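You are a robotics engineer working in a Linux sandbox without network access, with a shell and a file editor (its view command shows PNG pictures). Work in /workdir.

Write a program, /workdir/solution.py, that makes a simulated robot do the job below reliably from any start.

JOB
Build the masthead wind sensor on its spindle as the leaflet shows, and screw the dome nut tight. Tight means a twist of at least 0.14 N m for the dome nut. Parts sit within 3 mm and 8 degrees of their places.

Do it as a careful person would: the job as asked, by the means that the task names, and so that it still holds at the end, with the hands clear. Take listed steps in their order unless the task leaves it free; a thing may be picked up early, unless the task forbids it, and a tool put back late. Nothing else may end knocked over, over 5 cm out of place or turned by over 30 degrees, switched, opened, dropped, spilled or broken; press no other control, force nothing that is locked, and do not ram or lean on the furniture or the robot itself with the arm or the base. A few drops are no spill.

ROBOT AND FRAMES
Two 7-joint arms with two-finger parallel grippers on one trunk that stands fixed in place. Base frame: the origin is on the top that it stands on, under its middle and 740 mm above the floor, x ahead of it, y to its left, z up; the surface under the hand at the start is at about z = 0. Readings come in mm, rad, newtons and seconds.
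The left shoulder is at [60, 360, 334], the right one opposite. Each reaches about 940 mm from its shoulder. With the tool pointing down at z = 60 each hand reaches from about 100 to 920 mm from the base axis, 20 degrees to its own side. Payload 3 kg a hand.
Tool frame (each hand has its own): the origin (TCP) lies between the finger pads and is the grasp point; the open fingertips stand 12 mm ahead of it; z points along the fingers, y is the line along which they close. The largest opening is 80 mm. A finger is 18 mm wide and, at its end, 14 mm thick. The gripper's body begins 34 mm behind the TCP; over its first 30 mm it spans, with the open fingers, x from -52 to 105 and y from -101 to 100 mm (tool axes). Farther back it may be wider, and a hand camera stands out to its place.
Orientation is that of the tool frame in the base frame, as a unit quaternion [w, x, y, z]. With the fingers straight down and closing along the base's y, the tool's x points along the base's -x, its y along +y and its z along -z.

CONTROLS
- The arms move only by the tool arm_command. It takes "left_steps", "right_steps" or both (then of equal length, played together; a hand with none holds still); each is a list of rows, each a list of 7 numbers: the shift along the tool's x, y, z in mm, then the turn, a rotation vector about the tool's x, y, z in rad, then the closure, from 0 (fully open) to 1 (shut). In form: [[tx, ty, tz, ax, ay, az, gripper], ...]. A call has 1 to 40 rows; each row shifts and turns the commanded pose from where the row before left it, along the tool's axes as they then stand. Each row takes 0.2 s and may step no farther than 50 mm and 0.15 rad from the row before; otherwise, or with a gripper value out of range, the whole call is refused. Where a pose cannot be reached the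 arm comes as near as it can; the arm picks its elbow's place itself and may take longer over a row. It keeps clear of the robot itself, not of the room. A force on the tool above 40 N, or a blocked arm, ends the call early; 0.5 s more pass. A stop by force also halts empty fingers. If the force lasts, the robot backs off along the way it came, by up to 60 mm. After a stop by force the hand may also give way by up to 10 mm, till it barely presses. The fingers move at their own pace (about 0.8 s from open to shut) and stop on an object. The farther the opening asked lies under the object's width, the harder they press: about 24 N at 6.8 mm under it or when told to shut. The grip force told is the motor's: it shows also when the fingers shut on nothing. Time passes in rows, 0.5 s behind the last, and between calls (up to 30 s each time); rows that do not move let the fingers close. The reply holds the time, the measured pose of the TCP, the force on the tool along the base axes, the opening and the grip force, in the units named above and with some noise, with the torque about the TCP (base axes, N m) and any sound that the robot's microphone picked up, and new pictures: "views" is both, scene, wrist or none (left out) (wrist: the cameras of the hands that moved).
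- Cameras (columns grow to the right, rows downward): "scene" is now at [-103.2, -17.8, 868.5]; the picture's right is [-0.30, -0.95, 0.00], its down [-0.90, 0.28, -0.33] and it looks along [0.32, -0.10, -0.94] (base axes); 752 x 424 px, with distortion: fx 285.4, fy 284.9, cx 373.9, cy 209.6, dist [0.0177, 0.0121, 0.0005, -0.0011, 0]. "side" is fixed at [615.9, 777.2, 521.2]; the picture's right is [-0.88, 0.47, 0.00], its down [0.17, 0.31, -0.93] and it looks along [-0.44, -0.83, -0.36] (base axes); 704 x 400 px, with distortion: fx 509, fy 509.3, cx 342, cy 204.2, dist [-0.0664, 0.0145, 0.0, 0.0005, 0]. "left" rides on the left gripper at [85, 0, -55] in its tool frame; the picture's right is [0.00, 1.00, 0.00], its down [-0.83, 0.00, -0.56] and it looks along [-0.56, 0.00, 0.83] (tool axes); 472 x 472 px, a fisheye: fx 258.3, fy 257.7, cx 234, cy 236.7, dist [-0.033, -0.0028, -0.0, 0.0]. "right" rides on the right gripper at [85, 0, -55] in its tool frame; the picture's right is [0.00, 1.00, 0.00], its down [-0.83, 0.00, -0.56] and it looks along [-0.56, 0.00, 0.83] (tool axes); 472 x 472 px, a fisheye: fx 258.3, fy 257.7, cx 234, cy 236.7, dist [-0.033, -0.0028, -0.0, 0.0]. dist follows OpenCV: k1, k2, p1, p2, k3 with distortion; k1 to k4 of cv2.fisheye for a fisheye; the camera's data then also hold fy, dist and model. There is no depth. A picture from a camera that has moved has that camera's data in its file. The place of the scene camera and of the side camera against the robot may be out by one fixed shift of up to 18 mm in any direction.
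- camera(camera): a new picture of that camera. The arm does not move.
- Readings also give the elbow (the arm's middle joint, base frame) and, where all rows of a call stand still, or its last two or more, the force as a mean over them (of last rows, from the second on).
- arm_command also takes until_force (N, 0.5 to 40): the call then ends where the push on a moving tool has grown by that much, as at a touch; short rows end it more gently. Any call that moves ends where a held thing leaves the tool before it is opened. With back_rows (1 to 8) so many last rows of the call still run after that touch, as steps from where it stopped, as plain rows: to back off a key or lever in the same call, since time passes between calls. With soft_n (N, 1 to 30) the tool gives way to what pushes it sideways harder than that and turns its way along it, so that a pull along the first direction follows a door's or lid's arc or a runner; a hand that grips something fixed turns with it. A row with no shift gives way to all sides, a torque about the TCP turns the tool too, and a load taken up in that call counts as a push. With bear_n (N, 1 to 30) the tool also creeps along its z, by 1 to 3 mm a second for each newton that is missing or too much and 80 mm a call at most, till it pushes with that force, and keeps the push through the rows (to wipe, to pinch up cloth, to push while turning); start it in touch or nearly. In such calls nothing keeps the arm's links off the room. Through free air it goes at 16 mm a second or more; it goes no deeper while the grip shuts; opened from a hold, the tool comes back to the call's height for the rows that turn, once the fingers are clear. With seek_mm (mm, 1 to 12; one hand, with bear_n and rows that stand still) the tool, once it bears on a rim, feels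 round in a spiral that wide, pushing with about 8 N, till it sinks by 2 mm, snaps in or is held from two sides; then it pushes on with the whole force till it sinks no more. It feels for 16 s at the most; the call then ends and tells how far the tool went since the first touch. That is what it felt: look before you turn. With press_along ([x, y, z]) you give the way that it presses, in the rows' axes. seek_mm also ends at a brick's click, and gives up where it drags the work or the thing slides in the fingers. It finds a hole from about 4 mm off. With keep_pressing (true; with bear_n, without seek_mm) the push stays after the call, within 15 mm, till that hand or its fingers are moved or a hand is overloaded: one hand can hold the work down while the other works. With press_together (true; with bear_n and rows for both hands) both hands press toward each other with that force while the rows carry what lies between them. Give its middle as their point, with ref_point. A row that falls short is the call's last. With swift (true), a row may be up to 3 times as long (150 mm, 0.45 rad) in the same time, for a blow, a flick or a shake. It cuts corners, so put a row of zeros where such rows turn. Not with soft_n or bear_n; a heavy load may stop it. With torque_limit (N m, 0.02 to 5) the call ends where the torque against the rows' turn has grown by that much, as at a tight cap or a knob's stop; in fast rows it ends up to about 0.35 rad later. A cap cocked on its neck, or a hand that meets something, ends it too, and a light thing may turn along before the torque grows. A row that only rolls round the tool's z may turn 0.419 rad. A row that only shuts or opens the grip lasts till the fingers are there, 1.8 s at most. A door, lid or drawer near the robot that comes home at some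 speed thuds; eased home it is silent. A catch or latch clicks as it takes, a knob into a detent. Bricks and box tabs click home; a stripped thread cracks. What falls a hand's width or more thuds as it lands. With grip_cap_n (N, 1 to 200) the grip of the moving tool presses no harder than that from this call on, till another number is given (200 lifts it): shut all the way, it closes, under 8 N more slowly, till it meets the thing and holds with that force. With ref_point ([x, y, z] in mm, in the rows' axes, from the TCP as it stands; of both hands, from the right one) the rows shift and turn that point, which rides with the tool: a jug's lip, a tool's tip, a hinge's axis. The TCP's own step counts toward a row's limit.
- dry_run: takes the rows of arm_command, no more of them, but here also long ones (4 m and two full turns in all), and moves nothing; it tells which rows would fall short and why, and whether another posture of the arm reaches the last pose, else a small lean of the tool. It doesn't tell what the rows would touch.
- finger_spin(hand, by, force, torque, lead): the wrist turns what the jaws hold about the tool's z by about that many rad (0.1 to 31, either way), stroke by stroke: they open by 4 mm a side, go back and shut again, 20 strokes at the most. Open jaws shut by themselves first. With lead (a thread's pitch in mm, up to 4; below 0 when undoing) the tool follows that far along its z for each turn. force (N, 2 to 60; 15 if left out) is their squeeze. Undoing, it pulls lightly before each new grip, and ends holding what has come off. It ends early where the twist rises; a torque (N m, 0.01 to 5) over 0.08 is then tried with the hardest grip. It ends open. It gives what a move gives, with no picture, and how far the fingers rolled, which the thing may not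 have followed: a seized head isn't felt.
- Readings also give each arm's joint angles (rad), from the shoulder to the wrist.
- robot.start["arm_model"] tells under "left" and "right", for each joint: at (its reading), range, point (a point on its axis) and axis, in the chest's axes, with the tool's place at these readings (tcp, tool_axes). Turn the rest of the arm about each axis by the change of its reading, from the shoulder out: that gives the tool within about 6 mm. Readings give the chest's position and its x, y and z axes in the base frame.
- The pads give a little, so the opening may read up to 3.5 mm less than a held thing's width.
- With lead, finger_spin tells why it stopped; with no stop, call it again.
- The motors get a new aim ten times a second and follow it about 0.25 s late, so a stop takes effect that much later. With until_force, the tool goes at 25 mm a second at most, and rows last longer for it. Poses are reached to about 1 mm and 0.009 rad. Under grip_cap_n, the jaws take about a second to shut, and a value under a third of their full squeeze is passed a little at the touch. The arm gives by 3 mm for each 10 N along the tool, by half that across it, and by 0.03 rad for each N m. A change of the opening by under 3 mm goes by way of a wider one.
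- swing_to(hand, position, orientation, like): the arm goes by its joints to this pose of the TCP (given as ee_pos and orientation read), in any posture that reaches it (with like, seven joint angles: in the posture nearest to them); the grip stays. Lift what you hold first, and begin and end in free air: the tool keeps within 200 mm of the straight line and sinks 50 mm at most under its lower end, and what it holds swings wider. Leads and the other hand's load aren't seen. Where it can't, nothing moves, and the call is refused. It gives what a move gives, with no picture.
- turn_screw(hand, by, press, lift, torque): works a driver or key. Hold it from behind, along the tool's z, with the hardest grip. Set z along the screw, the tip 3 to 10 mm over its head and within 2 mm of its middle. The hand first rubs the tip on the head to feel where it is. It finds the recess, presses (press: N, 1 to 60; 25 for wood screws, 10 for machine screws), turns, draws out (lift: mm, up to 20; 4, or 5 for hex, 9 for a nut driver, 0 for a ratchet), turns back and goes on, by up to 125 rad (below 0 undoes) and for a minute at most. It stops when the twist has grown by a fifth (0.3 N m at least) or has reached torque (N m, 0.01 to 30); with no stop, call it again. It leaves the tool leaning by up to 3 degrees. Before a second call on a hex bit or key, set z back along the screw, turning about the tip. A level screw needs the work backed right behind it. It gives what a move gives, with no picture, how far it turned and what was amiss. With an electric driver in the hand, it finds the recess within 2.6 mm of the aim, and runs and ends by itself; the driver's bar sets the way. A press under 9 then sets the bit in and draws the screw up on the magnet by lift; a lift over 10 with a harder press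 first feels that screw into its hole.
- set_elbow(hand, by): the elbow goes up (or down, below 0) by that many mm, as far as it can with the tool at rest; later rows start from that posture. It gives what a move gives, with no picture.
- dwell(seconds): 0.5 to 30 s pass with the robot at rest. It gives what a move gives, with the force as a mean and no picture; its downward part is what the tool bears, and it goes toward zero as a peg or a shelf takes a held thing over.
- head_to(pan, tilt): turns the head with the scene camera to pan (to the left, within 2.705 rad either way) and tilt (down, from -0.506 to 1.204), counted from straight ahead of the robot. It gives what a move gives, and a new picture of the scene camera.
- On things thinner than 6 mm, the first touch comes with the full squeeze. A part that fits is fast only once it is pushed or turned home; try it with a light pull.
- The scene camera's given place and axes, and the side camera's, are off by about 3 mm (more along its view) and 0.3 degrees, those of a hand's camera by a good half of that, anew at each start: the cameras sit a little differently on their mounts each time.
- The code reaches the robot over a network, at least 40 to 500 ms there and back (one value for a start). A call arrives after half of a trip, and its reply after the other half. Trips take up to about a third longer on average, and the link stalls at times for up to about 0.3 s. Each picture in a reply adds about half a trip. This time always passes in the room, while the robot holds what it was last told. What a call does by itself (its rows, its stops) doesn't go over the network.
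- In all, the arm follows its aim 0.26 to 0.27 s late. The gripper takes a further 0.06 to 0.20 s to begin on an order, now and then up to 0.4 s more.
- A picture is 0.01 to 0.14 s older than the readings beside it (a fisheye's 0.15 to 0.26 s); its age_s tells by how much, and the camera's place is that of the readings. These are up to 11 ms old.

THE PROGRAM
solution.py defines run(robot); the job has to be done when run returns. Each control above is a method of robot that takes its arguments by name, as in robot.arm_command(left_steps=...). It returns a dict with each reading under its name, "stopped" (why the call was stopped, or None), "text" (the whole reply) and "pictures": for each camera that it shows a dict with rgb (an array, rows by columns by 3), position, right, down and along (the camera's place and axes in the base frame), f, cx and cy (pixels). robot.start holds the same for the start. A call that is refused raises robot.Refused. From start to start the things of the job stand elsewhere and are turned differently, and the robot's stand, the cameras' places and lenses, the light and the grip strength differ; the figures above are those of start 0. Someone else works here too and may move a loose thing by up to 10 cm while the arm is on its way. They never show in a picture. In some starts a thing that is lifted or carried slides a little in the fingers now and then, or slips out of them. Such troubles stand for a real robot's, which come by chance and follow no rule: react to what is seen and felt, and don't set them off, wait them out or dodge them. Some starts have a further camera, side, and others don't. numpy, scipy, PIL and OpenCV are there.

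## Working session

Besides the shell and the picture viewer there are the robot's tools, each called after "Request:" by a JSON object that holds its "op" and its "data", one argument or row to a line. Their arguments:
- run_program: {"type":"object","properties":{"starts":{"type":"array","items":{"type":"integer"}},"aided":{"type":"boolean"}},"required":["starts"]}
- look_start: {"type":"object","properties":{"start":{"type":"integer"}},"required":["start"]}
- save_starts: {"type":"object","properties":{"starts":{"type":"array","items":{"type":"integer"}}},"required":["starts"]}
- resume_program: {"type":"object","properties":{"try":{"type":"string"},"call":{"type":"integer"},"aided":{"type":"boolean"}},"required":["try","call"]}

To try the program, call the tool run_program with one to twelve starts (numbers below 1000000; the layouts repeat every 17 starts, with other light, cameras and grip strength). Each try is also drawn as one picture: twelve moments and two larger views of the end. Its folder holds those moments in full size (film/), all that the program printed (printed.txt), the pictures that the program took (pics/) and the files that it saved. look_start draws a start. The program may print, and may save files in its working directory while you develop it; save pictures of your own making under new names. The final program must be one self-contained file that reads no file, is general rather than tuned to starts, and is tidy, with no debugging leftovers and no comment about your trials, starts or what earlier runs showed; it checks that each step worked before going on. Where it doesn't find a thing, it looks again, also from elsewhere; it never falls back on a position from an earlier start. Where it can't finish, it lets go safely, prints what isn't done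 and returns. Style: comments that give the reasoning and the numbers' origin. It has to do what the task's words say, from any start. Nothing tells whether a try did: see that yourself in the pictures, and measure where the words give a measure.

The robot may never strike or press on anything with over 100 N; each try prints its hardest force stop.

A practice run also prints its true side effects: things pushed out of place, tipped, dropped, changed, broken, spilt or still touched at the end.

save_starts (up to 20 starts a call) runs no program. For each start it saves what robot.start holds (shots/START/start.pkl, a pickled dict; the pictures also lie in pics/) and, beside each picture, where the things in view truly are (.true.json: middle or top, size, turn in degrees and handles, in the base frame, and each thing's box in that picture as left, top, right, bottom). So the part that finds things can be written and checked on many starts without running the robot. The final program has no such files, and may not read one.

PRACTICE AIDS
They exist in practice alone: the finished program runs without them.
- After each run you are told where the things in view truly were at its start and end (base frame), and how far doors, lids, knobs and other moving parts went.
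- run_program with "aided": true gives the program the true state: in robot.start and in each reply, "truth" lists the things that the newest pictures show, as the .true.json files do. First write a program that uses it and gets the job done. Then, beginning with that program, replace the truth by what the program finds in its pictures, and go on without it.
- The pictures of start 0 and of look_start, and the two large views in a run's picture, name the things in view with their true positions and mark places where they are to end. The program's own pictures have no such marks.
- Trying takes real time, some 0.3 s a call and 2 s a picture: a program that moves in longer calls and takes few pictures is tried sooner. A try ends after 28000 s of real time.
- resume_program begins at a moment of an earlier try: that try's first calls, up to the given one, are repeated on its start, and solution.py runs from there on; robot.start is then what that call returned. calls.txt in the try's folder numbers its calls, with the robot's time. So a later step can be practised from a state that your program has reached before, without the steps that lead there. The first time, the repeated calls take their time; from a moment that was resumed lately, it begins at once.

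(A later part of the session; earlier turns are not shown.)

```bash
cd /workdir; cat src/d_arm.py
```

```text
# ---------------------------------------------------------------------------------------------
# The arms: kinematics, what they must keep clear of, and ways from pose to pose
# ---------------------------------------------------------------------------------------------
# Balls round a gripper (tool frame x, y, z, radius), for its distance from the other arm.
HAND_BALLS = np.array([(0, y, -72, 46) for y in (-75, -25, 25, 75)] + [(0, y, -12, 30) for y in (-45, 0, 45)]
                      + [(90, 0, -68, 26), (45, 0, -85, 20), (-36, 0, -62, 30), (0, 70, -125, 30), (0, -70, -125, 30)], float)
# Elbow-up postures to start the search from; the left arm is the right one's mirror image.
SEEDS = np.array([[*upper, roll, 1.2, spin] for roll, spin in ((0, -0.8), (1.3, -2.3), (-1.3, 0.8)) for upper in (
    (0.5, 0.2, 0.2, 2.3), (1.3, 0.6, -0.8, 2.3), (-0.3, 0.6, 1.0, 2.3), (-0.6, -0.8, 1.5, 2.5), (1.8, -0.8, -1.5, 2.5))])

REST = np.array([-0.65, -0.25, 0., 2.3, 0., 1.1, 0.])       # turned out over its own end of the bench
CRUISE = 32.        # mm: in free air a hand stays over the tallest part, wherever that may have been moved to


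class Arm:
    def __init__(self, name, model, chest):
        self.name, self.side = name, 1 if name == 'left' else -1
        self.at, (self.lo, self.hi) = np.array(model['at']), np.array(model['range']).T
        self.point, self.axis = apply(chest, model['point']), unit(np.array(model['axis']) @ chest[:3, :3].T)
        self.tool = chest @ pose(np.array(model['tool_axes']).T, model['tcp'])
        self.skew = np.cross(np.eye(3), self.axis[:, None])
        # Balls round the links (joint, middle, radius). The forearm's last stretch is cranked inward.
        P, A, tcp, z = self.point, self.axis, self.tool[:3, 3], self.tool[:3, 2]
        up, fore, crank = unit(P[2] - P[1]), A[4] * np.sign(A[4] @ (P[4] - P[3])), -self.side * A[5]
        balls = [(0, P[1] + 60 * A[1], 72), (0, P[1] - 60 * A[1], 72), (1, P[1] + 110 * up, 66), (1, P[1] + 200 * up, 66),
                 (2, P[1] + 265 * up, 66), (2, P[3] + 55 * A[3], 62), (2, P[3] - 55 * A[3], 62), (3, P[4] - 325 * fore, 66),
                 (4, P[4] - 260 * fore, 62), (4, P[4] - 200 * fore + 15 * crank, 62), (4, P[4] - 140 * fore + 65 * crank, 48),
                 (4, P[4] - 70 * fore + 85 * crank, 45), (4, P[4] + 75 * crank, 60), (5, P[4], 60),
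                 (5, tcp - 207 * z, 52), (5, tcp - 250 * z, 54), (6, tcp - 160 * z, 48)]
        self.link_balls = len(balls)
        balls += [(6, apply(self.tool, b[:3]), b[3]) for b in HAND_BALLS]
        self.ball_joint, self.ball_middle, self.radius = [np.array(c) for c in zip(*balls)]
        self.closure = 0.
        self.seat = np.zeros(6)                             # how its camera's seat differs from the nominal one
        self.part, self.held, self.width = None, None, 0.   # what it holds, that thing's pose in the tool, its width
        self.exit = None                                    # the pose to back out to from a tight place
        self.claim = None                                   # postures that the other arm must leave room for
        self.shunned = []                                   # postures that the robot refused to swing to
        self.trail = []                                     # the last postures that it has come by

    def frames(self, q):
        d = (np.atleast_2d(q) - self.at)[..., None, None]
        R = np.eye(3) + np.sin(d) * self.skew + (1 - np.cos(d)) * (self.skew @ self.skew)
        F = np.zeros(R.shape[:2] + (4, 4))
        F[..., :3, :3], F[..., :3, 3], F[..., 3, 3] = R, self.point - (R @ self.point[..., None])[..., 0], 1
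        for j in range(1, 7):
            F[:, j] = F[:, j - 1] @ F[:, j]
        return F

    def fk(self, q):
        return self.frames(q)[:, 6] @ self.tool

    def balls(self, q):
        F = self.frames(q)[:, self.ball_joint]
        return (F[..., :3, :3] @ self.ball_middle[..., None])[..., 0] + F[..., :3, 3]

    def gap_to(self, middles, radius, parked=False):
        """The least distance of each set of balls from this arm, as it stands or is about to move."""
        return np.min([(norm(middles[:, :, None] - own, axis=-1) - radius[:, None] - self.radius).min((1, 2))
                       for own in self.balls(REST if parked else self.q if self.claim is None else self.claim)], 0)

    def gap_beside(self, path, other_q):
        """Like gap_to along a path, for hands that are meant to meet: they count only at its end."""
        gaps = norm(self.balls(path)[:, :, None] - self.other.balls(other_q), axis=-1) - self.radius[:, None] - self.other.radius
        gaps[:-1, self.link_balls - 1:, self.link_balls - 1:] = np.inf
        return min(gaps.min() - 5, gaps[-1].min() - 20)

    def slack(self, q):
        return np.minimum(q - self.lo, self.hi - q).min(-1)

    def ik(self, T, q, rounds, shun_limits=0.):
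        """Damped least squares, many poses at once. Without shun_limits it moves the joints least,
        as the robot does in rows. 300 mm weigh as much as 1 rad."""
        q, T = np.array(np.atleast_2d(q), float), T.reshape(-1, 4, 4)
        for it in range(rounds + 1):
            F = self.frames(q)
            now = F[:, 6] @ self.tool
            e = np.c_[(T[:, :3, 3] - now[:, :3, 3]) / 300, rotvec(T[:, :3, :3] @ now[:, :3, :3].transpose(0, 2, 1))]
            miss = norm(e, axis=1)
            if it == rounds or (miss.max() < 1e-4 and not shun_limits):
                return q, miss
            axis = (F[..., :3, :3] @ self.axis[..., None])[..., 0]
            point = (F[..., :3, :3] @ self.point[..., None])[..., 0] + F[..., :3, 3]
            J = np.concatenate([np.cross(axis, now[:, None, :3, 3] - point) / 300, axis], 2)
            e *= np.minimum(1, 0.5 / (miss + 1e-9))[:, None]
            push = shun_limits * (it < rounds - 4) * (np.exp((self.lo - q) / 0.25) - np.exp((q - self.hi) / 0.25))
            free = np.ones_like(q)
            for _ in range(2):          # a second time without the joints that press on their stops
                Jf = J * free[..., None]
                Jt = Jf.transpose(0, 2, 1)
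                dq = free * push + (Jf @ np.linalg.solve(Jt @ Jf + 1e-3 * np.eye(6), e[..., None] - Jt @ push[..., None]))[..., 0]
                free = free * ~(((q >= self.hi) & (dq > 0)) | ((q <= self.lo) & (dq < 0)))
                if free.all():
                    break
            q = np.clip(q + dq * np.minimum(1, 0.5 / (np.abs(dq).max(1) + 1e-9))[:, None], self.lo, self.hi)

    def follow(self, q, poses):
        """The postures that straight rows through these poses lead to; None if they can't be followed."""
        out, T = [q], self.fk(q)[0]
        for goal in poses:
            w, d = rotvec(T[:3, :3].T @ goal[:3, :3]), goal[:3, 3] - T[:3, 3]
            n = int(max(norm(d) / 12, norm(w) / 0.07)) + 1
            for a in np.arange(1, n + 1) / n:
                (q,), miss = self.ik(pose(T[:3, :3] @ rot(w * a), T[:3, 3] + a * d), out[-1], 4)
                if miss[0] > 3e-3 or self.slack(q) < 0.04 or np.abs(q - out[-1]).max() > 0.35:
                    return None
                out.append(q)
            T = goal
        return np.array(out)


class Room:
    """Named clouds of points, each with the margin that is to be kept from it."""

    def __init__(self):
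        self.things, self.merged = {}, {}

    def put(self, name, points, margin):
        self.things[name], self.merged = (np.asarray(points, float), margin), {}

    def forget(self, name):
        self.things.pop(name, None)
        self.merged = {}

    def cloud(self, skip=()):
        if skip not in self.merged:
            use = [thing for name, thing in self.things.items() if name not in skip]
            points = np.vstack([p for p, _ in use])
            self.merged[skip] = points, np.concatenate([np.full(len(p), float(m)) for p, m in use]), cKDTree(points)
        return self.merged[skip]

    def hand_gap(self, T, opening, skip=(), far=12., floor=0.):
        """How far a gripper at each of these poses is from breaking a margin (mm, at most `far`)."""
        (points, margins, _), (mid, half), T = self.cloud(skip), hand_boxes(opening), T.reshape(-1, 4, 4)
        corners = (mid[:, None] + half[:, None] * CORNERS).reshape(-1, 3)
        height = T[:, 2, :3] @ corners.T + T[:, 2, 3:] - floor
        # The fingertips are meant to come close to the bench; the rest keeps 3 mm off.
        gap = np.where(corners[:, 2] > -10, 8 * height - 4, height - 3).min(1, initial=far)
        centre = T[:, :3, 3] - 70 * T[:, :3, 2]
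        for first in range(0, len(T), 100):
            c = centre[first:first + 100]
            i, j = np.nonzero((c * c).sum(1)[:, None] + (points * points).sum(1) - 2 * c @ points.T < (135 + far + margins) ** 2)
            i += first
            local = np.einsum('nk,nkj->nj', points[j] - T[i, :3, 3], T[i, :3, :3]).astype(np.float32)
            least = np.full(len(i), 1e3, np.float32)
            for m, h in zip(mid.astype(np.float32), half.astype(np.float32)):
                x, y, z = (np.abs(local - m) - h).T
                outside = np.sqrt(np.maximum(x, 0) ** 2 + np.maximum(y, 0) ** 2 + np.maximum(z, 0) ** 2)
                least = np.minimum(least, outside + np.minimum(np.maximum(np.maximum(x, y), z), 0))
            np.minimum.at(gap, i, least - margins[j])
        return gap

    def ball_gap(self, middles, radius, skip=()):
        _, margins, tree = self.cloud(skip)
        d, j = tree.query(middles.reshape(-1, 3), distance_upper_bound=140)
        d = (d - np.append(margins, 0)[j]).reshape(middles.shape[:-1])
        return (np.minimum(d, middles[..., 2]) - radius).min(-1)


class Setback(Exception):
    """A step didn't go as planned; the caller looks again and tries anew."""


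class Mover:
    def __init__(self, robot):
        self.robot, self.room, self.random = robot, Room(), np.random.default_rng(0)
        chest = pose(np.array(robot.start['chest axes']).T, robot.start['chest position'])
        self.arms = self.left, self.right = [Arm(n, robot.start['arm_model'][n], chest) for n in ('left', 'right')]
        self.left.other, self.right.other = self.right, self.left
        self.note(robot.start, *self.arms)
        # The robot's own fixed parts: the camera stand between the arms, its head, the arms' feet.
        # The robot itself lets no hand come nearer to a foot than about 24 mm.
        self.room.put('stand', np.vstack([tube_cloud((0, 0, 0), (0, 0, 66), 49, 8), tube_cloud((0, 0, 66), (0, 0, 90), 34, 10),
                                          box_cloud((-118, 72), (-26, 26), (90, 107), 7), tube_cloud((-5, 0, 107), (-140, 0, 800), 20, 14)]), 3.5)
        self.room.put('head', tube_cloud((-90, 0, 780), (-90, 0, 1000), 130, 40), 20)
        for name, y in (('left foot', 360), ('right foot', -360)):
            self.room.put(name, np.vstack([tube_cloud((60, y, 0), (60, y, 140), 76, 14), tube_cloud((60, y, 140), (60, y, 230), 58, 16),
                                           box_cloud((-95, 60), (y - 96, y + 96), (0, 60), 20)]), 24)

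    def note(self, reply, *unsure):
        """Take in a reply's readings. Rows go on from the commanded pose (`aim`), not from the
        measured one (`T`); where the robot chose its own end, the measured pose stands in for it."""
        for arm in self.arms:
            if arm.name + '_ee_pos' in reply:
                w, x, y, z = reply[arm.name + '_orientation']
                arm.T = pose(Rotation.from_quat([x, y, z, w]).as_matrix(), reply[arm.name + '_ee_pos'])
                arm.q, arm.opening = np.array(reply[arm.name + '_joint angles']), reply[arm.name + '_opening']
                arm.torque = np.array(reply[arm.name + '_torque'])
                arm.force = np.array(reply[arm.name + '_force'])  #D
                if arm in unsure:
                    arm.aim = arm.T
        return reply

    def pictures(self, *arms):
        """A picture is up to 0.26 s old, so the arms rest first; their readings then place the cameras."""
        self.note(self.robot.dwell(seconds=0.5))
        grippers = [(a.T, a.opening) for a in self.arms]
        links = [ball for a in self.arms for ball in zip(a.balls(a.q)[0, :a.link_balls], a.radius)]
        return [View(self.robot.camera(camera=a.name)['pictures'][a.name], a.T @ CAMERA, a.seat, grippers, links) for a in arms]

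    # -- clearance ----------------------------------------------------------------------------
    def arm_gap(self, arm, q, parked=False):
        """The least distance of the links from the room, the arm's own shoulder and the other arm
        (as it stands, or as it would stand if parked)."""
        C, r, n = arm.balls(q), arm.radius, arm.link_balls
        gaps = [self.room.ball_gap(C[:, 2:8], r[2:8] + 6, (arm.name + ' foot',)), self.room.ball_gap(C[:, 8:n], r[8:n] + 3),
                (norm(C[:, 12:, None] - C[:, None, :4], axis=-1) - r[12:, None] - r[:4]).min((1, 2)) - 10,
                # Nothing is known of the room beyond the bench, so the arm stays over it.
                (np.minimum(np.minimum(C[..., 0] + 330, 800 - C[..., 0]), 860 - np.abs(C[..., 1])) - r).min(1),
                arm.other.gap_to(C, r, parked) - 15]
        return np.min(gaps + [100 * norm(np.atleast_2d(q) - bad, axis=1) - 25 for bad in arm.shunned], 0)

    def gap(self, arm, q):
        T = arm.fk(q)
        gap = np.minimum(self.arm_gap(arm, q), self.room.hand_gap(T, arm.opening, floor=CRUISE))
        if arm.part:
            load = apply(arm.held, arm.part.shape.cloud[::2]) @ T[:, :3, :3].transpose(0, 2, 1) + T[:, None, :3, 3]
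            gap = np.min([gap, self.room.ball_gap(load, 3.), load[..., 2].min(1) - CRUISE, arm.other.gap_to(load[:, ::4], np.zeros(1))], 0)
        return gap

    def postures(self, arm, T, parked=False):
        """For each pose the best posture and its cost (infinite where there is none): near the
        present one, off the joints' stops, well clear of things, the elbow high and the wrist bent."""
        _, first, again = np.unique(np.round(T.reshape(-1, 16), 2) + 0., axis=0, return_index=True, return_inverse=True)
        # Few poses get more seeds: in a tight spot, the elbow's place decides.
        T, more = T.reshape(-1, 4, 4)[first], np.tile(SEEDS, (min(4, 30 // len(first)), 1))
        seeds = np.vstack([arm.q, SEEDS, np.clip(more + self.random.normal(0, 0.5, more.shape), arm.lo, arm.hi)])
        q, miss = arm.ik(np.repeat(T, len(seeds), 0), np.tile(seeds, (len(T), 1)), 28, 0.4)
        slack, cost = arm.slack(q), np.full(len(q), np.inf)
        ok = np.flatnonzero((miss < 2e-3) & (slack > 0.08) & (q[:, 3] > 0.7))      # not stretched straight
        if len(ok):
            gap, elbow = self.arm_gap(arm, q[ok], parked), arm.balls(q[ok])[:, 5:7, 2].mean(1)
            cost[ok] = np.where(gap > 3, 0.25 * np.abs(q[ok] - arm.q).max(1) + 4 * np.maximum(0, 0.4 - slack[ok])
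                                + np.maximum(0, 30 - gap) / 30 + np.maximum(0, 560 - elbow) / 250 + np.clip(0.4 - q[ok, 5], 0, 0.6), np.inf)
        best = (cost.reshape(len(T), -1).argmin(1) + len(seeds) * np.arange(len(T)))[again.ravel()]
        return q[best], cost[best]

    # -- ways through free air ----------------------------------------------------------------
    def clear_along(self, arm, q, ends):
        """A way keeps 10 mm beyond all margins, save near an end that is tighter than that itself."""
        for part in (q[2::5], q):       # a quick look first
            if len(part):
                p = arm.fk(part)[:, :3, 3]
                need = np.min([np.minimum(10, gap - 1 + 0.1 * norm(p - end, axis=1)) for end, gap in ends], 0)
                if (self.gap(arm, part) < need).any():
                    return False
        return True

    def route(self, arm, goal):
        """The shortest chain of straight joint moves to the goal, checked lazily. Ways over the two
        ends and back along the arm's trail are tried first, then ever more random postures near those."""
        ends = [(arm.fk(q)[0, :3, 3], self.gap(arm, q)[0]) for q in (arm.q, goal)]
        nodes, known = [arm.q, goal], {}
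        for attempt in range(5):
            if attempt == 1:
                nodes += arm.trail
                for q in (arm.q, goal):
                    T = arm.fk(q)[0]
                    away = np.array([G for d in (60, 140, 240, 340) for G in (shift(0, 0, d) @ T, T @ shift(0, 0, -d))])
                    found, miss = arm.ik(away, np.tile(q, (len(away), 1)), 15, 0.2)
                    nodes += list(found[(miss < 1e-2) & (arm.slack(found) > 0.08)])
            elif attempt > 1:
                a, b = np.array(nodes)[self.random.integers(len(nodes), size=(2, 60 * attempt))]
                q = a + (b - a) * self.random.random((len(a), 1)) + self.random.normal(0, 0.12 * attempt, a.shape)
                q = np.clip(q, arm.lo + 0.15, arm.hi - 0.15)
                nodes += list(q[(self.gap(arm, q) > 10) & (arm.fk(q)[:, 2, 2] < 0.3)][:12 * attempt])
            Q = np.array(nodes)
            P = arm.fk(Q)[:, :3, 3]
            cost = norm(Q[:, None] - Q, axis=2) + norm(P[:, None] - P, axis=2) / 150 + 0.3
            for _ in range(40 * attempt + 1):
                heap, done = [(0., [0])], set()
                while heap and heap[0][1][-1] != 1:
                    c, path = heapq.heappop(heap)
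                    if path[-1] not in done:
                        done.add(path[-1])
                        for j in set(range(len(Q))) - done:
                            if known.get(frozenset((path[-1], j)), True):
                                heapq.heappush(heap, (c + cost[path[-1], j], path + [j]))
                if not heap:
                    break
                path = heap[0][1]
                for i, j in zip(path, path[1:]):
                    if frozenset((i, j)) not in known:
                        steps = np.linspace(Q[i], Q[j], int(np.abs(Q[j] - Q[i]).max() / 0.035) + 2)
                        known[frozenset((i, j))] = self.clear_along(arm, steps, ends)
                    if not known[frozenset((i, j))]:
                        break
                else:
                    return Q[path]
        return None

    def swing(self, arm, q, T, halvings=3):
        """False if the robot refuses. With a nearly straight wrist it finds only short ways."""
        x, y, z, w = Rotation.from_matrix(T[:3, :3]).as_quat()
        try:
            reply = self.robot.swing_to(hand=arm.name, position=T[:3, 3].tolist(), orientation=[w, x, y, z], like=q.tolist())
        except self.robot.Refused:
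            print('REFUSED', arm.name, halvings, arm.q, q, arm.other.q)  #D
            if not halvings:
                arm.shunned.append(q)
                return False
            half = (arm.q + q) / 2
            return self.swing(arm, half, arm.fk(half)[0], halvings - 1) and self.swing(arm, q, T, halvings - 1)
        arm.aim = T
        self.note(reply, *(self.arms if reply['stopped'] else ()))
        self.feel(arm, reply['stopped'])
        if reply['stopped']:
            raise Setback(reply['stopped'])
        return True

    def travel(self, arm, q, T):
        """Go to pose T in posture q; False if no way is found. Swings are kept short (1.2 rad), so
        that the robot's own way is the one that was checked. A hand in a tight place never swings."""
        for _ in range(3):
            path = self.route(arm, q) if arm.exit is None and self.arm_gap(arm, q)[0] > 0 else None
            if path is None:
                break
            arm.trail = [*arm.trail, *path[:-1]][-6:]
            stops = [s for a, b in zip(path, path[1:]) for s in np.linspace(a, b, int(np.abs(b - a).max() / 1.2) + 2)[1:]]
            if all(self.swing(arm, s, arm.fk(s)[0]) for s in stops[:-1]) and self.swing(arm, q, T):
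                return True
        return False

    def go_to_best(self, arm, poses, costs):
        """Travel to the best of these poses that can be reached; False if there is none."""
        order = np.argsort(costs, kind='stable')
        for first in range(0, min(len(order), 400), 20):
            batch = order[first:first + 20]
            q, cost = self.postures(arm, poses[batch])
            if any(np.isfinite(cost[i]) and self.travel(arm, q[i], poses[batch[i]]) for i in np.argsort(cost + costs[batch])[:4]):
                return True
        return False

    def park(self, arm):
        """If the other arm bars the way, that one goes first."""
        for mover in (arm, arm.other, arm):
            if (np.abs(mover.q - REST).max() < 0.3 or self.travel(mover, REST, mover.fk(REST)[0])) and mover is arm:
                return
        raise Setback(f'no way to park the {arm.name} arm')

    # -- rows ---------------------------------------------------------------------------------
    def feel(self, arm, stopped=None):
        """The pads give by up to 3.5 mm. Jaws that have closed farther have lost their hold; once
        they are given time to shut, they tell whether the part is gone or only sits askew."""
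        if arm.part and (arm.opening < arm.width - 4.5 or 'left the tool' in (stopped or '')):
            self.note(self.robot.arm_command(**{arm.name + '_steps': [[0.] * 6 + [1.]] * 5}, views='none'))
            part, arm.width = arm.part, arm.opening
            print('slip', part.name, arm.opening, stopped)  #D
            if arm.opening < 1:
                arm.part, part.T, part.sure = None, arm.T @ arm.held, False
            raise Setback(f'the {part.name} slipped in the fingers')

    def command(self, arm, rows, **options):
        """True if the rows ran to their end."""
        for first in range(0, len(rows), 40):
            reply = self.robot.arm_command(**{arm.name + '_steps': rows[first:first + 40]}, views='none', **options)
            self.note(reply, *([arm] if reply['stopped'] else []))
            self.feel(arm, reply['stopped'])
            if reply['stopped']:
                return False
        return True

    def move(self, arm, goal, step=20., spin=0.14, **options):
        w, d = rotvec(arm.aim[:3, :3].T @ goal[:3, :3]), goal[:3, 3] - arm.aim[:3, 3]
        n = int(max(norm(d) / step, norm(w) / spin)) + 1
        rows = [[*((arm.aim[:3, :3] @ rot(w * i / n)).T @ d / n).tolist(), *(w / n).tolist(), arm.closure] for i in range(n)]
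        arm.aim = goal
        return self.command(arm, rows, **options)

    def glide(self, arm, goal, **options):
        """A straight move that is to meet nothing."""
        if not self.move(arm, goal, **options) or apart(arm.T, goal)[0] > 4:
            arm.aim = arm.T
            raise Setback(f'the {arm.name} hand was held up on its way')

    def grip(self, arm, opening):
        closure = float(np.clip(1 - opening / 80, 0, 1))
        if closure != arm.closure:
            arm.closure = closure
            self.command(arm, [[0.] * 6 + [closure]])
```

```bash
cd /workdir; cat src/e_look.py
```

```text
# ---------------------------------------------------------------------------------------------
# Looking: where the things are, and where a camera has to be to see them
# ---------------------------------------------------------------------------------------------
BENCH = (30, -590), (720, 590)       # the corners of the stretch of bench that is searched
KIT = ('vane hub', 'nose weight', 'tail fin', 'spacer collar', 'cup hub', 'cup arm 1', 'cup arm 2', 'cup arm 3', 'dome nut')


class Part:
    def __init__(self, name):
        self.name, self.kind = name, name.rstrip(' 123')
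        self.shape, self.T = SHAPES[self.kind], None
        self.mounted = False
        self.hub, self.socket, self.seated = None, None, None       # a mounted arm's hub, socket, and pose on that hub
        self.worth = 0.         # how well the pictures showed it
        self.sure = False       # its pose is good enough to plan a grasp by

    @property
    def middle(self):
        return apply(self.T, self.shape.mid)


class Watcher(Mover):
    def __init__(self, robot):
        super().__init__(robot)
        self.parts, self.base, self.fixtures = {name: Part(name) for name in KIT}, None, []

    def set_part(self, part, T):
        part.T = T
        if T is None:
            self.room.forget(part.name)
        else:
            self.room.put(part.name, apply(T, part.shape.cloud), 2.5)

    def set_base(self, T):
        self.base = T
        self.room.put('base', apply(T, np.vstack([box_cloud((-42, 42), (-50, 50), (0, 5.2), 5), tube_cloud((0, 0, 5), (0, 0, HOUSING_TOP), 19.5, 4)])), 2.5)
        self.room.put('spindle', apply(T, tube_cloud((0, 0, HOUSING_TOP), (0, 0, SPINDLE_TOP), 4, 3)), 2.5)

    def blockers(self, *save):
        return [(BASE, self.base)] + self.fixtures + [(p.shape, p.T) for p in self.parts.values() if p not in save and p.T is not None]

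    def loose_parts(self):
        return [p for p in self.parts.values() if not p.mounted]

    # -- taking the cameras somewhere ---------------------------------------------------------
    def vantage(self, arm, point, rate, distances, skip=()):
        """Take the hand's camera to the place round `point` that rate(azimuth, elevation, distance,
        roll) finds cheapest, among those with a free line of sight. False if there is none."""
        wishes = np.array([(a, e, d, r) for a in range(-180, 180, 15) for d in distances
                           for e, r in ((15, 180), (28, 180), (42, 180), (56, 180), (72, 180), (85, 0), (65, 0), (45, 0))])
        poses = np.array([eye_pose(point, *w) for w in wishes])
        eyes = (poses @ CAMERA)[:, :3, 3]
        sight = point + np.linspace(0.25, 0.9, 14)[:, None] * (eyes - point)[:, None]
        hand = HAND_BALLS[:, :3] @ poses[:, :3, :3].transpose(0, 2, 1) + poses[:, None, :3, 3]
        ok = np.flatnonzero((self.room.ball_gap(sight, 6., skip) > 0) & (arm.other.gap_to(hand, HAND_BALLS[:, 3]) > 18))
        ok = ok[self.room.hand_gap(poses[ok], arm.opening, floor=CRUISE) > 8]
        costs = np.array([rate(*w) for w in wishes[ok]])
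        return self.go_to_best(arm, poses[ok], costs)

    def sweep(self, spots):
        """Pictures of the bench: each hand looks at these spots (x, y, elevation, distance) on its own side."""
        views = []
        for arm in self.arms if self.left.T[0, 3] > self.right.T[0, 3] else self.arms[::-1]:
            self.park(arm.other)
            for x, y, elevation, distance in spots:
                wishes = [(a, more) for more in (0, 70, 140) for a in (0, -45, 45, -90)]
                poses = np.array([eye_pose(np.array([x, arm.side * y, 0.]), arm.side * a, elevation, distance + more) for a, more in wishes])
                ok = self.room.hand_gap(poses, arm.opening) > 8
                if self.go_to_best(arm, poses[ok], np.array([abs(a) / 90 + more / 50 for a, more in wishes])[ok]):
                    views += self.pictures(arm)
        return views

    def close_ups(self, point, wishes, skip, distances=(150, 190, 250, 320)):
        """Pictures of a point by the nearer hand, one for each wished elevation, from sides well apart."""
        for arm in sorted(self.arms, key=lambda a: -a.side * point[1]):
            self.park(arm.other)
            views = []
            for elevation in wishes:
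                def rate(a, e, d, r):
                    way = (eye_pose(point, a, e, d, r) @ CAMERA)[:3, 3] - point
                    return abs(e - elevation) / 25 + d / 70 + sum(max(0, 60 - angle(way, v.T[:3, 3] - point)) / 12 for v in views)
                if self.vantage(arm, point, rate, distances, skip):
                    views += self.pictures(arm)
            if len(views) == len(wishes):
                return views
        raise Setback('no place to look from')

    # -- finding things -----------------------------------------------------------------------
    def find_fixtures(self, views):
        """The leaflet, the base and the racks. Nothing is kept unless all of them are seen."""
        plan, half_turn, found = BenchPlan(views, *BENCH), np.arange(-90, 90, 5), []
        # Of the leaflet only the foot is matched, which lies in the same place for every view.
        for shape, solid, turns in ((LEAFLET, block((0, 70), (-210, 210), (0, 1), 'plain'), np.arange(-45, 46, 3)),
                                    (BASE, block((-42, 42), (-50, 50), (0, 5), 'plain'), half_turn),
                                    *[(rack, rack.solids[0], half_turn) for rack in RACKS[::-1]]):
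            fits = [(share, *fit(shape, T, views, (6, 6, 0.01, 0.01, 0.01, 4), COARSE, found))
                    for share, T in plan.candidates([solid], np.eye(4), turns, 2)]
            share, T, score = max(fits, key=lambda f: f[0] + f[2])
            if share + score < 0.75:
                return False
            found.append((shape, T))
            plan.take_out(shape, T)
        (_, leaflet), (_, base), *racks = found
        self.fixtures = [(LEAFLET, leaflet)] + racks
        self.set_base(base)
        self.room.put('racks', np.vstack([apply(T, box_cloud(*np.c_[s.corners.min(0), s.corners.max(0)], 5)) for s, T in racks]), 3)
        side = np.vstack([np.linspace((0, 0), (152, 263), 30), np.linspace((152, 263), (193, 0), 8)])
        self.room.put('leaflet', apply(leaflet, [(x, y, z) for x, z in side for y in range(-210, 211, 10)]), 9)
        return True

    def settle(self, kind, T, views, blockers, rounds=COARSE):
        """Fit a loose part near pose T, in the four nearest views that show it. It is taken to lie
        flat unless the pictures speak against that: it may lean on the base plate or a neighbour."""
        shape, keys = SHAPES[kind], apply(T, SHAPES[kind].cloud[::20])
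        views = sorted((v for v in views if v.shows(keys, blockers).mean() > 0.5), key=lambda v: norm(v.T[:3, 3] - T[:3, 3]))[:4]
        T, score = fit(shape, laid_flat(kind, T), views, (4, 4, 0.1, 0.5, 0.5, 12), rounds, blockers)
        if kind in SOCKETS and score > 0.2:
            T, score = best_fit(shape, socket_turns(kind, T), views, (1, 1, 0.1, 0.1, 0.1, 12), blockers, COARSE[2:])
        if len(views) > 1 and score > 0.2:
            tilted, better = fit(shape, T, views, (3, 3, 3, 12, 12, 8), rounds, blockers)
            if better > score + 0.07:
                return tilted, better
        return T, score

    def likeliest(self, kind, plan, close):
        """(worth, pose, usual) of the place where the plan's views best show a part of that kind.
        In far views the unusual ways of lying are hard to tell, so they count less."""
        guesses, best, tries = [], (0., None, False), 5 if close else 3
        for k, rest in enumerate(RESTS[kind]):
            turns = [0] if kind in ROUND and abs(rest[2, 2]) > 0.99 else np.arange(0, 360, 12)
            guesses += [(0.7 * share - (k > 0) * (0.05 if close else 0.15), k, T)
                        for share, T in plan.candidates(SHAPES[kind].solids, rest, turns, tries) if share > 0.1]
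        for share, k, T in sorted(guesses, key=lambda g: -g[0])[:2 * tries]:
            if share + 0.8 > best[0]:       # edge scores hardly exceed 0.8
                T, score = self.settle(kind, T, plan.views, plan.blockers, COARSE if close else COARSE[1:])
                if share + score > best[0]:
                    best = share + score, T, k == 0
        return best

    def find_parts(self, views, parts, around=None, reach=0.):
        """Place those of the parts that these views show, on the whole bench or (from close views)
        within reach of a point; return the others. In shade white passes for grey and grey for black,
        so the most certain part is placed first, and its spot is then closed to the others."""
        close = around is not None
        plan = BenchPlan(views, *((around[:2] - reach, around[:2] + reach) if close else BENCH), self.blockers(*parts))
        missing, options = list(parts), {}
        for shape, T in plan.blockers[1:]:
            if shape not in RACKS:
                plan.take_out(shape, T)
        if self.parts['tail fin'] in parts:         # it stands in a rack; for the others the racks are left out
            options['tail fin'] = self.likeliest('tail fin', plan, close)
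        for shape, T in self.fixtures[1:]:
            plan.take_out(shape, T)
        while missing:
            options = {kind: options.get(kind) or self.likeliest(kind, plan, close) for kind in dict.fromkeys(p.kind for p in missing)}
            part = max(missing, key=lambda p: options[p.kind][0])
            worth, T, usual = options.pop(part.kind)
            if worth < 0.65:        # true parts come to 0.9 and more, chance likenesses to 0.6
                break
            self.set_part(part, T)
            plan.take_out(part.shape, T)
            part.worth, part.sure = worth, close or (usual and worth > 1.)
            missing.remove(part)
            options = {kind: o for kind, o in options.items() if o[1] is None or norm(apply(o[1], SHAPES[kind].mid) - part.middle) > 60}
        return missing

    def calibrate(self):
        """Each camera sits a millimetre or two off its nominal place, which is more than the play of
        a bore on the spindle. Pictures of the base from several sides tell the seats and the base's pose."""
        found, views = [], {}
        for arm in sorted(self.arms, key=lambda a: -np.abs(a.q - REST).max()):
            self.park(arm.other)
            views[arm], centre = [], apply(self.base, (0, 0, 70))
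            for wish in ((-80, 56, 180), (-135, 28, 180), (-30, 28, 180), (-100, 45, 0)):
                def rate(a, e, d, r):
                    return (abs(wrap(a - arm.side * wish[0])) + 2 * abs(e - wish[1]) + abs(r - wish[2]) / 3 + d / 3) / 40
                if self.vantage(arm, centre, rate, (170, 210), ('base', 'spindle')):
                    views[arm] += self.pictures(arm)
            T, score = fit(BASE, self.base, views[arm], (8, 8, 0.01, 0.01, 0.01, 5), COARSE + FINE, self.blockers()[1:], arm.seat)
            print('cal', arm.name, len(views[arm]), round(score, 2), T[:2, 3], arm.seat[:3], deg(arm.seat[3:]))  #D
            if len(views[arm]) < 3 or score < 0.5:
                raise Setback('the base was not seen well enough')
            found.append(T)
        self.set_base(shift(*np.mean([T[:2, 3] for T in found], 0), 0) @ turn(EZ, heading(sum(T[:3, 0] for T in found))))
        for arm in self.arms:
            fit(BASE, self.base, views[arm], (0.01,) * 6, FINE, self.blockers()[1:], arm.seat)
        return views[self.left] + views[self.right]

    def search(self, parts):
        """Look over the whole bench from 270 mm up, and for what is missing again from other spots.
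        Until the parts are found the hands keep over the tallest one, the fin in its rack."""
        self.room.put('unseen', box_cloud((150, 700), (-600, 600), (64, 65), 25), 10)
        views = []
        try:
            for spots in (((400, 150, 85, 270), (500, 360, 85, 270), (280, 400, 85, 270), (170, 130, 85, 270)),
                          ((620, 400, 70, 330), (300, 540, 85, 330), (60, 190, 85, 330), (330, 30, 85, 300))):
                views += self.sweep(spots)
                dump(self, 'search', views)  #D
                missing = self.find_parts(views, parts)
                print('search', '; '.join(f'{p.name} {p.middle[:2].round()} {p.worth:.2f}' for p in parts if p.T is not None), 'missing', [p.name for p in missing])  #D
                if not missing and min(p.worth for p in parts) > 0.8:
                    break
        finally:
            self.room.forget('unseen')
        for part in missing:
            self.set_part(part, None)
        return views

    def survey(self):
        # Until the leaflet is found, the hands keep over its height wherever it could stand.
        self.room.put('unseen', box_cloud((330, 800), (-450, 450), (0, 275), 30), 10)
        views = []
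        for spots in (((500, 170, 65, 460), (230, 200, 85, 410)), ((600, 330, 55, 520), (300, 40, 85, 450), (230, 400, 85, 420))):
            views += self.sweep(spots)
            if self.find_fixtures(views):
                break
        else:
            raise Setback('the base, the leaflet or a rack is not to be seen')
        views += self.search(self.loose_parts())
        views += self.calibrate()
        for view in views:
            view.T = view.mount @ twist(view.seat)
        for part in self.loose_parts():
            if part.T is not None:
                self.set_part(part, self.settle(part.kind, part.T, views, self.blockers(part), COARSE[1:])[0])
        for part in self.loose_parts():
            # What touches something else may lean on it, or have been mixed up with it.
            part.sure = part.sure and (part.kind == 'tail fin' or self.room.cloud((part.name,))[2].query(apply(part.T, part.shape.cloud))[0].min() > 6)
        return views

    def inspect(self, part):
        """Find the part anew in two close pictures. Look-alikes next to it are found anew with it."""
        point = part.middle
        others = [p for p in self.loose_parts() if p is not part and p.T is not None and norm(p.middle - point) < 75
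                  and p.shape.solids[0].colour == part.shape.solids[0].colour]
        views = self.close_ups(point, (72, 50), tuple(p.name for p in (part, *others)))
        dump(self, 'inspect', views)  #D
        # Whoever moves a thing takes it 100 mm at most; 50 more take in all of its outline.
        for p in self.find_parts(views, [part, *others], point, 150.):
            p.sure = False
        return part.sure
```

```bash
cd /workdir; cat src/f_hands.py
```

```text
# ---------------------------------------------------------------------------------------------
# Grasps, and plans for taking a part up and bringing it somewhere
# ---------------------------------------------------------------------------------------------
HOVER = 45.          # mm over a grasp: the part is then in the middle of the hand's picture
PLAY = 5.            # mm between each open finger and the part; a part's place is known to about 1 mm
SQUEEZE = 2.         # mm by which a margin may be broken, slowly and by feel, where nothing else will do
SHOVE = 60.          # mm that a part is pushed: more than the fingers need beside it
STANDOFF = 170.      # mm that a hand backs away from a hand-over before it may swing freely


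class Grasp(collections.namedtuple('Grasp', 'T width cost final skew', defaults=[0])):
    """T is the tool's pose in the part's frame. A part can be mounted only from a `final` grasp.
    With `skew` the fingers come down at a slant to a bar, and turn it by so many degrees as they shut."""

    @property
    def opening(self):
        return self.width / np.cos(rad(self.skew)) + 24 * abs(np.tan(rad(self.skew))) + 2 * PLAY


# One end of a carry: the arm holds the part, which is at pose T. It comes straight from, and goes
# back to, the place in free air that the shift `away` leads to; there it has posture q.
Station = collections.namedtuple('Station', 'cost arm grasp T away q')
# Where the two stations are of different arms, the part changes hands at the meeting.
Plan = collections.namedtuple('Plan', 'pick setting meeting')


def fingertip_depth(lean):
    """The fingers end 12 mm ahead of the TCP and are 18 mm wide."""
    return 12 * abs(np.cos(rad(lean))) + 9 * abs(np.sin(rad(lean)))


def astride(x, tips, lean, flip, roll=0):
    """The fingers on both sides of a part's bar at x, down to the height `tips`."""
    height = tips + fingertip_depth(lean)
    return about((0, 0, 3.6), turn(EX, roll)) @ shift(x + (height - 3.6) * np.tan(rad(lean)), 0, height) @ turn(EY, lean) @ turn(EZ, flip) @ DOWN


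def end_to_end(rest, front, rear, lean, flip, cost=2.):
    """The fingers on two points of a part that rests so, their tips 1.5 mm over the bench."""
    front, rear = apply(rest, [front, rear])[:, :2]
    T = shift(*(front + rear) / 2, 1.5 + fingertip_depth(lean)) @ turn(EZ, heading(front - rear) + 90) @ turn(EY, lean) @ turn(EZ, flip) @ DOWN
    return Grasp(inv(rest) @ T, norm(front - rear), cost + abs(lean) / 40, False)


def grasp_choices(kind):
    flips = (0, 180)
    if kind == 'cup arm':
        # It is mounted from above by its bar. It lies with that side sideways, so one hand takes it
        # across the cup's rim and passes it to the other. The rim feels like an octagon, with flats
        # 22.5 degrees off the bar; held there, it also leaves the other hand most room.
        def rim(roll, lean, flip):
            return shift(*CUP_MIDDLE) @ turn(EX, -90) @ turn(EZ, roll) @ up(2.5) @ turn(EY, lean) @ turn(EZ, flip) @ DOWN

        # Where there is no room beside the cup, it is taken end to end and moved first. Upside down
        # its bowl gives no hold, but its peg lies flat on the bench.
        (usual, upset), rears = RESTS[kind], np.array([(-4.4, 3.6, 4), (-4.4, 3.6, -PEG_LENGTH)])
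        fronts = CUP_MIDDLE + CUP_RADIUS * unit(((CUP_MIDDLE - rears) @ usual[:2, :3].T) @ usual[:2, :3])
        holds = [(usual, fronts[0], rears[0], 2), (usual, fronts[1], rears[1], 3),
                 (upset, (4.4, 0, -PEG_LENGTH), (-4.4, 0, -PEG_LENGTH), 0.5), (upset, (-1, 0, 7.7), (-1, 0, -PEG_LENGTH), 1.5)]
        return ([end_to_end(*ends, lean, flip, cost) for *ends, cost in holds for lean in (0, 12, -12, 24, -24) for flip in flips]
                + [Grasp(astride(10, 1, lean, flip), 7.4, abs(lean) / 30, True) for lean in (0, -10, -20) for flip in flips]
                + [Grasp(rim(roll, lean, flip), 36.5, cost + abs(lean - 18) / 40, False)
                   for roll, cost in ((22.5, 0), (0, 0.3), (45, 0.7), (-22.5, 0.7), (-45, 1.2)) for lean in (0, 14, 28) for flip in flips])
    if kind == 'nose weight':
        # By the bar close to the peg, the fingertips just over the hub's deck. Lying on its side, it
        # is taken end to end or by the round weight, which leaves the bar to the other hand.
        return ([Grasp(astride(x, 1, lean, flip), 8., abs(lean) / 30 + flip / 400 + (14 - x) / 8, True)
                 for x in (14, 10) for lean in (0, 12, 25, -10, -20) for flip in flips]
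                + [Grasp(about((14, 0, 3.6), turn(RESTS[kind][0][2, :3], skew)) @ astride(14, -2, lean - 16.5, flip), 8., 2 + abs(skew) / 20, False, skew)
                   for skew in (25, -25, 50, -50) for lean in (0, 13, -13, 25, -25) for flip in flips]
                + [end_to_end(rest, (52.3, 0, 3.5), (-4.4, 0, 3.5), lean, flip)
                   for rest in RESTS[kind][1:] for lean in (0, 15, -15, 30, -30, 45, -45) for flip in flips]
                + [Grasp(astride(37, -2, lean, flip, roll), 14.5, 1 + abs(lean) / 40, False)
                   for roll in (0, 79, -79, 90, -90) for lean in (0, 15, 30, 45, -20) for flip in flips]
                + [Grasp(astride(16, 0.6, lean, flip, roll), 7.2, 1 + abs(lean) / 40, False)
                   for roll in (79, -79, 90, -90, 105, -105) for lean in (0, -15, -30) for flip in flips])
    if kind == 'tail fin':
        # Astride the bar, as near to the peg as the rack allows; by the blade if the arms get no nearer.
        return ([Grasp(astride(x, -5, lean, flip), 8., abs(lean) / 30 + flip / 400 + (x - 25) / 30, True)
                 for x in (25, 40, 55) for lean in (0, 12, 24, -12) for flip in flips]
                + [Grasp(astride(90, 0, lean, flip), 2.4, 3 + abs(lean) / 40, True) for lean in (0, 20, 40) for flip in flips]
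                + [Grasp(astride(x, 0.6, lean, flip, roll), 7., abs(lean) / 40, False)
                   for x in (25, 58) for roll in (90, -90) for lean in (0, 15, -15) for flip in flips])
    # Round parts are held across their drum. The two lowest sit so far down the spindle that it
    # would meet the palm; leaning by 42 degrees lets it pass between the palm and the camera. The
    # nut is held high, so that the fingers stay over the cups while they turn it.
    drum = SHAPES[kind].solids[0].corners
    best = {'cup hub': 0, 'dome nut': 0}.get(kind, 42)
    holds = [(lean, 6.5 if kind == 'dome nut' and lean == 0 else 1.8) for lean in (0, 20, 35, 42, 58, -25, -42, -58, 90, -90, 122, -122, 138, -138, 180)]
    grasps = []
    for lean, tips in holds + [(-30, 5.), (-33, 8.)] + [(lean, 8.) for lean in (35, 42, 50) if kind in SOCKETS]:
        depth = tips + fingertip_depth(lean)
        height = depth if abs(lean) <= 90 else drum[:, 2].max() - depth
        final = lean == 0 if kind == 'dome nut' else best * 0.8 <= lean < 60
        cost = min(abs(lean - best) / 40, 0.6) + 0.7 * (tips == 8)
        grasps += [Grasp(turn(EZ, a) @ up(height) @ DOWN @ turn(EY, lean), 2 * drum[:, 0].max(), cost, final) for a in range(0, 360, 10)]
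    return grasps


@functools.cache
def grasps_of(kind):
    """The choices in which the opened hand stays clear of the part itself."""
    room, high = Room(), up(1000)
    room.put(kind, apply(high, SHAPES[kind].cloud), 1.5)
    return [g for g in grasp_choices(kind) if room.hand_gap(high @ g.T, g.opening, far=1.)[0] > 0]


def hands_fit(giver, taker, margin=4.):
    """Whether the taker's hand stays clear of the giver's, open or shut, as it comes in along its
    fingers and the giver then leaves along its own."""
    room, high = Room(), up(1000)
    room.put('hand', apply(high @ giver.T, np.vstack([box_cloud(*np.c_[m - h, m + h], 5) for opening in (giver.width, giver.opening)
                                                      for m, h in zip(*hand_boxes(opening))])), margin)
    coming = [taker.T @ up(-d) for d in (0, 12, 25, 50)]
    leaving = [shift(*giver.T[:3, 2] * d) @ taker.T for d in (0, 12, 25, 50)]
    return all(room.hand_gap(high @ np.array(T), opening, far=1.).min() > 0
               for T, opening in ((leaving, taker.width), (coming, taker.opening)))


class Planner(Watcher):
    def __init__(self, robot):
        super().__init__(robot)
        self.reserved = {}      # for each hub, the points that its arms will take up

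    def stroke(self, arm, q, *poses):
        """The postures along straight rows from posture q through the poses, if they are clear."""
        path = arm.follow(q, poses)
        return path if path is not None and self.arm_gap(arm, path, True).min() > 0 else None

    def stations(self, part, grasps, places, rise=None, touched=None, arms=None):
        """The ways to hold the part at these places, which are (pose, cost); the cheapest first. With
        `rise` the hand comes straight down by so many mm; on the bench it may also come along its
        fingers. `touched` names a thing that the fingertips come close to."""
        ways = [(g, T, cost, (rise or HOVER) * EZ) for g in grasps for T, cost in places if (T @ g.T)[2, 2] < -0.5]
        if rise is None and part.kind != 'tail fin':
            ways += [(g, T, cost + 0.5, -HOVER * (T @ g.T)[:3, 2]) for g, T, cost, _ in ways if (T @ g.T)[2, 2] > -0.95]
        tools, away = np.array([T @ g.T for g, T, *_ in ways]).reshape(-1, 4, 4), np.array([shift(*way[3]) for way in ways]).reshape(-1, 4, 4)
        gap = np.full(len(ways), 8.)
        for opening in {g.opening for g in grasps}:
            i = [k for k, way in enumerate(ways) if way[0].opening == opening]
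            for share in np.linspace(0, 1, int((rise or HOVER) / 15) + 1):
                moved = (np.eye(4) + share * (away[i] - np.eye(4))) @ tools[i]
                gap[i] = np.minimum(gap[i], self.room.hand_gap(moved, opening, (part.name, touched), 8.))
                i = [k for k in i if gap[k] > -SQUEEZE]
        costs = np.array([cost + g.cost for g, _, cost, _ in ways]) + (8 - gap) / 8 + 1.5 * np.maximum(0, -gap)
        free, found = np.flatnonzero(gap > -SQUEEZE), []
        for arm in (arms or self.arms) if len(free) else ():
            for k, q, cost in zip(free, *self.postures(arm, away[free] @ tools[free], True)):
                grasp, T = ways[k][:2]
                found.append(Station(cost + costs[k] + max(0, -arm.side * T[1, 3]) / 300, arm, grasp, T, away[k], q))
        return sorted((s for s in found if np.isfinite(s.cost)), key=lambda s: s.cost)

    def works(self, station):
        return self.stroke(station.arm, station.q, station.T @ station.grasp.T) is not None

    def carry(self, picks, settings):
        """The best pick and setting that one hand can do in one grasp."""
        pairs = [(p, s) for p in picks for s in settings if p.arm is s.arm and p.grasp is s.grasp]
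        pairs.sort(key=lambda pair: pair[0].cost + pair[1].cost + 0.15 * np.abs(pair[0].q - pair[1].q).max())
        return next((Plan(*pair, None) for pair in pairs[:40] if self.works(pair[0]) and self.works(pair[1])), None)

    def meeting(self, giver, given, taker, taken):
        """Where in the air the part can change hands: the giver's station, and the taker's posture
        at its standoff. The hands come from their own sides and, as far as they can, from above."""
        left, right = [g.T[:3, 2] for g in ((given, taken) if giver is self.left else (taken, given))]
        y = unit(right - left)
        z = unit(-left - right) if angle(left, right) < 170 else unit(np.cross(y, given.T[:3, 1]))
        upright = pose([np.cross(y, z), y, z]) @ shift(*-given.T[:3, 3])
        wishes = self.random.uniform((200, -200, 150, -35, -80, -50), (480, 200, 300, 35, 30, 50), (400, 6))
        poses = np.array([shift(*w[:3]) @ turn(EZ, w[5]) @ turn(EX, w[3]) @ turn(EY, w[4]) @ upright for w in wishes])
        for grasp in (given, taken):
            for back in (0, STANDOFF / 2, STANDOFF):
                poses = poses[self.room.hand_gap(poses @ grasp.T @ up(-back), 60, far=21., floor=CRUISE) > 20]
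        for batch in np.array_split(poses, len(poses) // 40 + 1)[:4] if len(poses) else ():
            (q1, cost1), (q2, cost2) = self.postures(giver, batch @ given.T, True), self.postures(taker, batch @ taken.T, True)
            cost = cost1 + cost2 + batch[:, 2, 3] / 150     # low, in case it should fall
            for k in [k for k in np.argsort(cost)[:8] if np.isfinite(cost[k])]:
                out = self.stroke(giver, q1[k], batch[k] @ given.T @ up(-STANDOFF))
                back = self.stroke(taker, q2[k], batch[k] @ taken.T @ up(-STANDOFF))
                if out is not None and back is not None and min(giver.gap_beside(out, q2[k]), taker.gap_beside(back, q1[k])) > 0:
                    return Station(cost[k], giver, given, batch[k], np.eye(4), q1[k]), back[-1]
        return None

    def relay(self, picks, settings):
        """The best pick and setting by different hands, and their meeting."""
        pairs, fits, failed = [], {}, 0
        for arm in self.arms:
            pairs += [(p, s) for p in [p for p in picks if p.arm is arm and not p.grasp.skew][:40] for s in [s for s in settings if s.arm is not arm][:150]]
        for pick, setting in sorted(pairs, key=lambda pair: pair[0].cost + pair[1].cost):
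            key = id(pick.grasp), id(setting.grasp)
            if key not in fits:
                fits[key] = hands_fit(pick.grasp, setting.grasp)
            if fits[key] and failed < 6 and self.works(pick) and self.works(setting):
                meeting = self.meeting(pick.arm, pick.grasp, setting.arm, setting.grasp)
                if meeting:
                    return Plan(pick, setting, meeting)
                failed += 1
        return None

    def spare_places(self, part, rests):
        """(pose, cost) for laying the part down out of the way, within easy reach. The open fingers
        need room from everything; the hand's body, 103 mm to each side, only from what is tall.
        The poses are 3 mm high, for fingertips that stand out beyond the part; the rest is done by touch."""
        spots = np.array([(x, y, 10.) for x in range(260, 561, 30) for y in range(-420, 421, 30)])
        points, _, tree = self.room.cloud((part.name,))
        tall = np.vstack([points[points[:, 2] > 35], *self.reserved.values()])
        room, headroom = tree.query(spots)[0], cKDTree(tall[:, :2]).query(spots[:, :2])[0]
        cost = np.maximum(0, 90 - room) / 25 + np.maximum(0, 140 - headroom) / 25 + norm(spots - (360, 0, 10), axis=1) / 200
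        spots, cost, places = spots[room > 55], cost[room > 55], []
        for _ in range(min(4, len(spots))):
            k = cost.argmin()
            places += [(shift(*spots[k, :2], 3) @ turn(EZ, a) @ rest, cost[k] + extra) for rest, extra in rests for a in range(0, 360, 60)]
            cost = cost + 5 * (norm(spots - spots[k], axis=1) < 100)
        return places

    def plan_shove(self, part):
        """Where no grasp fits, the fingertips can still push the part toward open bench.
        Returns the station behind the part and the shift of the push, or None."""
        cloud, middle = apply(part.T, part.shape.cloud), part.middle * (1, 1, 0)
        _, margins, tree = self.room.cloud((part.name,))

        def room(points):
            d, j = tree.query(points)
            return (d - margins[j]).min()
        starts = []
        for a in range(0, 360, 15):
            frame = shift(*middle) @ turn(EZ, a)
            if all(room(cloud + d * frame[:3, 0]) > min(room(cloud), 1) - 1 for d in (8, 20, 40, SHOVE)):
                local = apply(inv(frame), cloud)
                behind = local[np.abs(local[:, 1]) < 24, 0].min() - 17
                end = middle + SHOVE * frame[:3, 0]
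                cost = max(0, 110 - room(end[None] + 20 * EZ)) / 12 + max(0, norm((end - (360, 0, 0)) * (2, 1, 0)) - 360) / 12
                # On the bench or on the base plate; off the middle, where the mast leaves no room.
                starts += [(frame @ shift(behind, y, h), cost + h / 5 + abs(y) / 8) for h in (0, 5) for y in (0, 12, -12)]
        # Pushing with the back of a finger, the hand has to start 8 mm farther off.
        holds = [Grasp(shift(-8 * (abs(a) > 45), 0, 1.5 + fingertip_depth(lean)) @ turn(EZ, a) @ turn(EY, lean) @ turn(EZ, flip) @ DOWN, 0., abs(a) / 60 + abs(lean) / 60, False)
                 for a in (0, 30, -30, 60, -60, 90) for lean in (0, 27, -27, 45, -45) for flip in (0, 180)]
        found = []
        for T, cost in sorted(starts, key=lambda start: start[1]):
            push, free = T[:3, 0] * (SHOVE + 8), holds
            for share in (1, 0, 0.3, 0.6):
                gaps = self.room.hand_gap(shift(*push * share) @ T @ np.reshape([g.T for g in free], (-1, 4, 4)), 2 * PLAY, (part.name,) if share else ())
                free = [g for g, gap in zip(free, gaps) if gap > -SQUEEZE]
            for start in self.stations(part, free, [(T, cost)])[:4]:
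                tool = T @ start.grasp.T
                out = np.array([shift(*push + start.away[:3, 3] * share) @ tool for share in (0, 0.5, 1)])
                if self.room.hand_gap(out, 2 * PLAY, (part.name,)).min() > -SQUEEZE and self.stroke(start.arm, start.q, tool, *out) is not None:
                    found.append((start, shift(*push)))
            if len(found) > 12:
                break
        return min(found, key=lambda plan: plan[0].cost, default=None)
```

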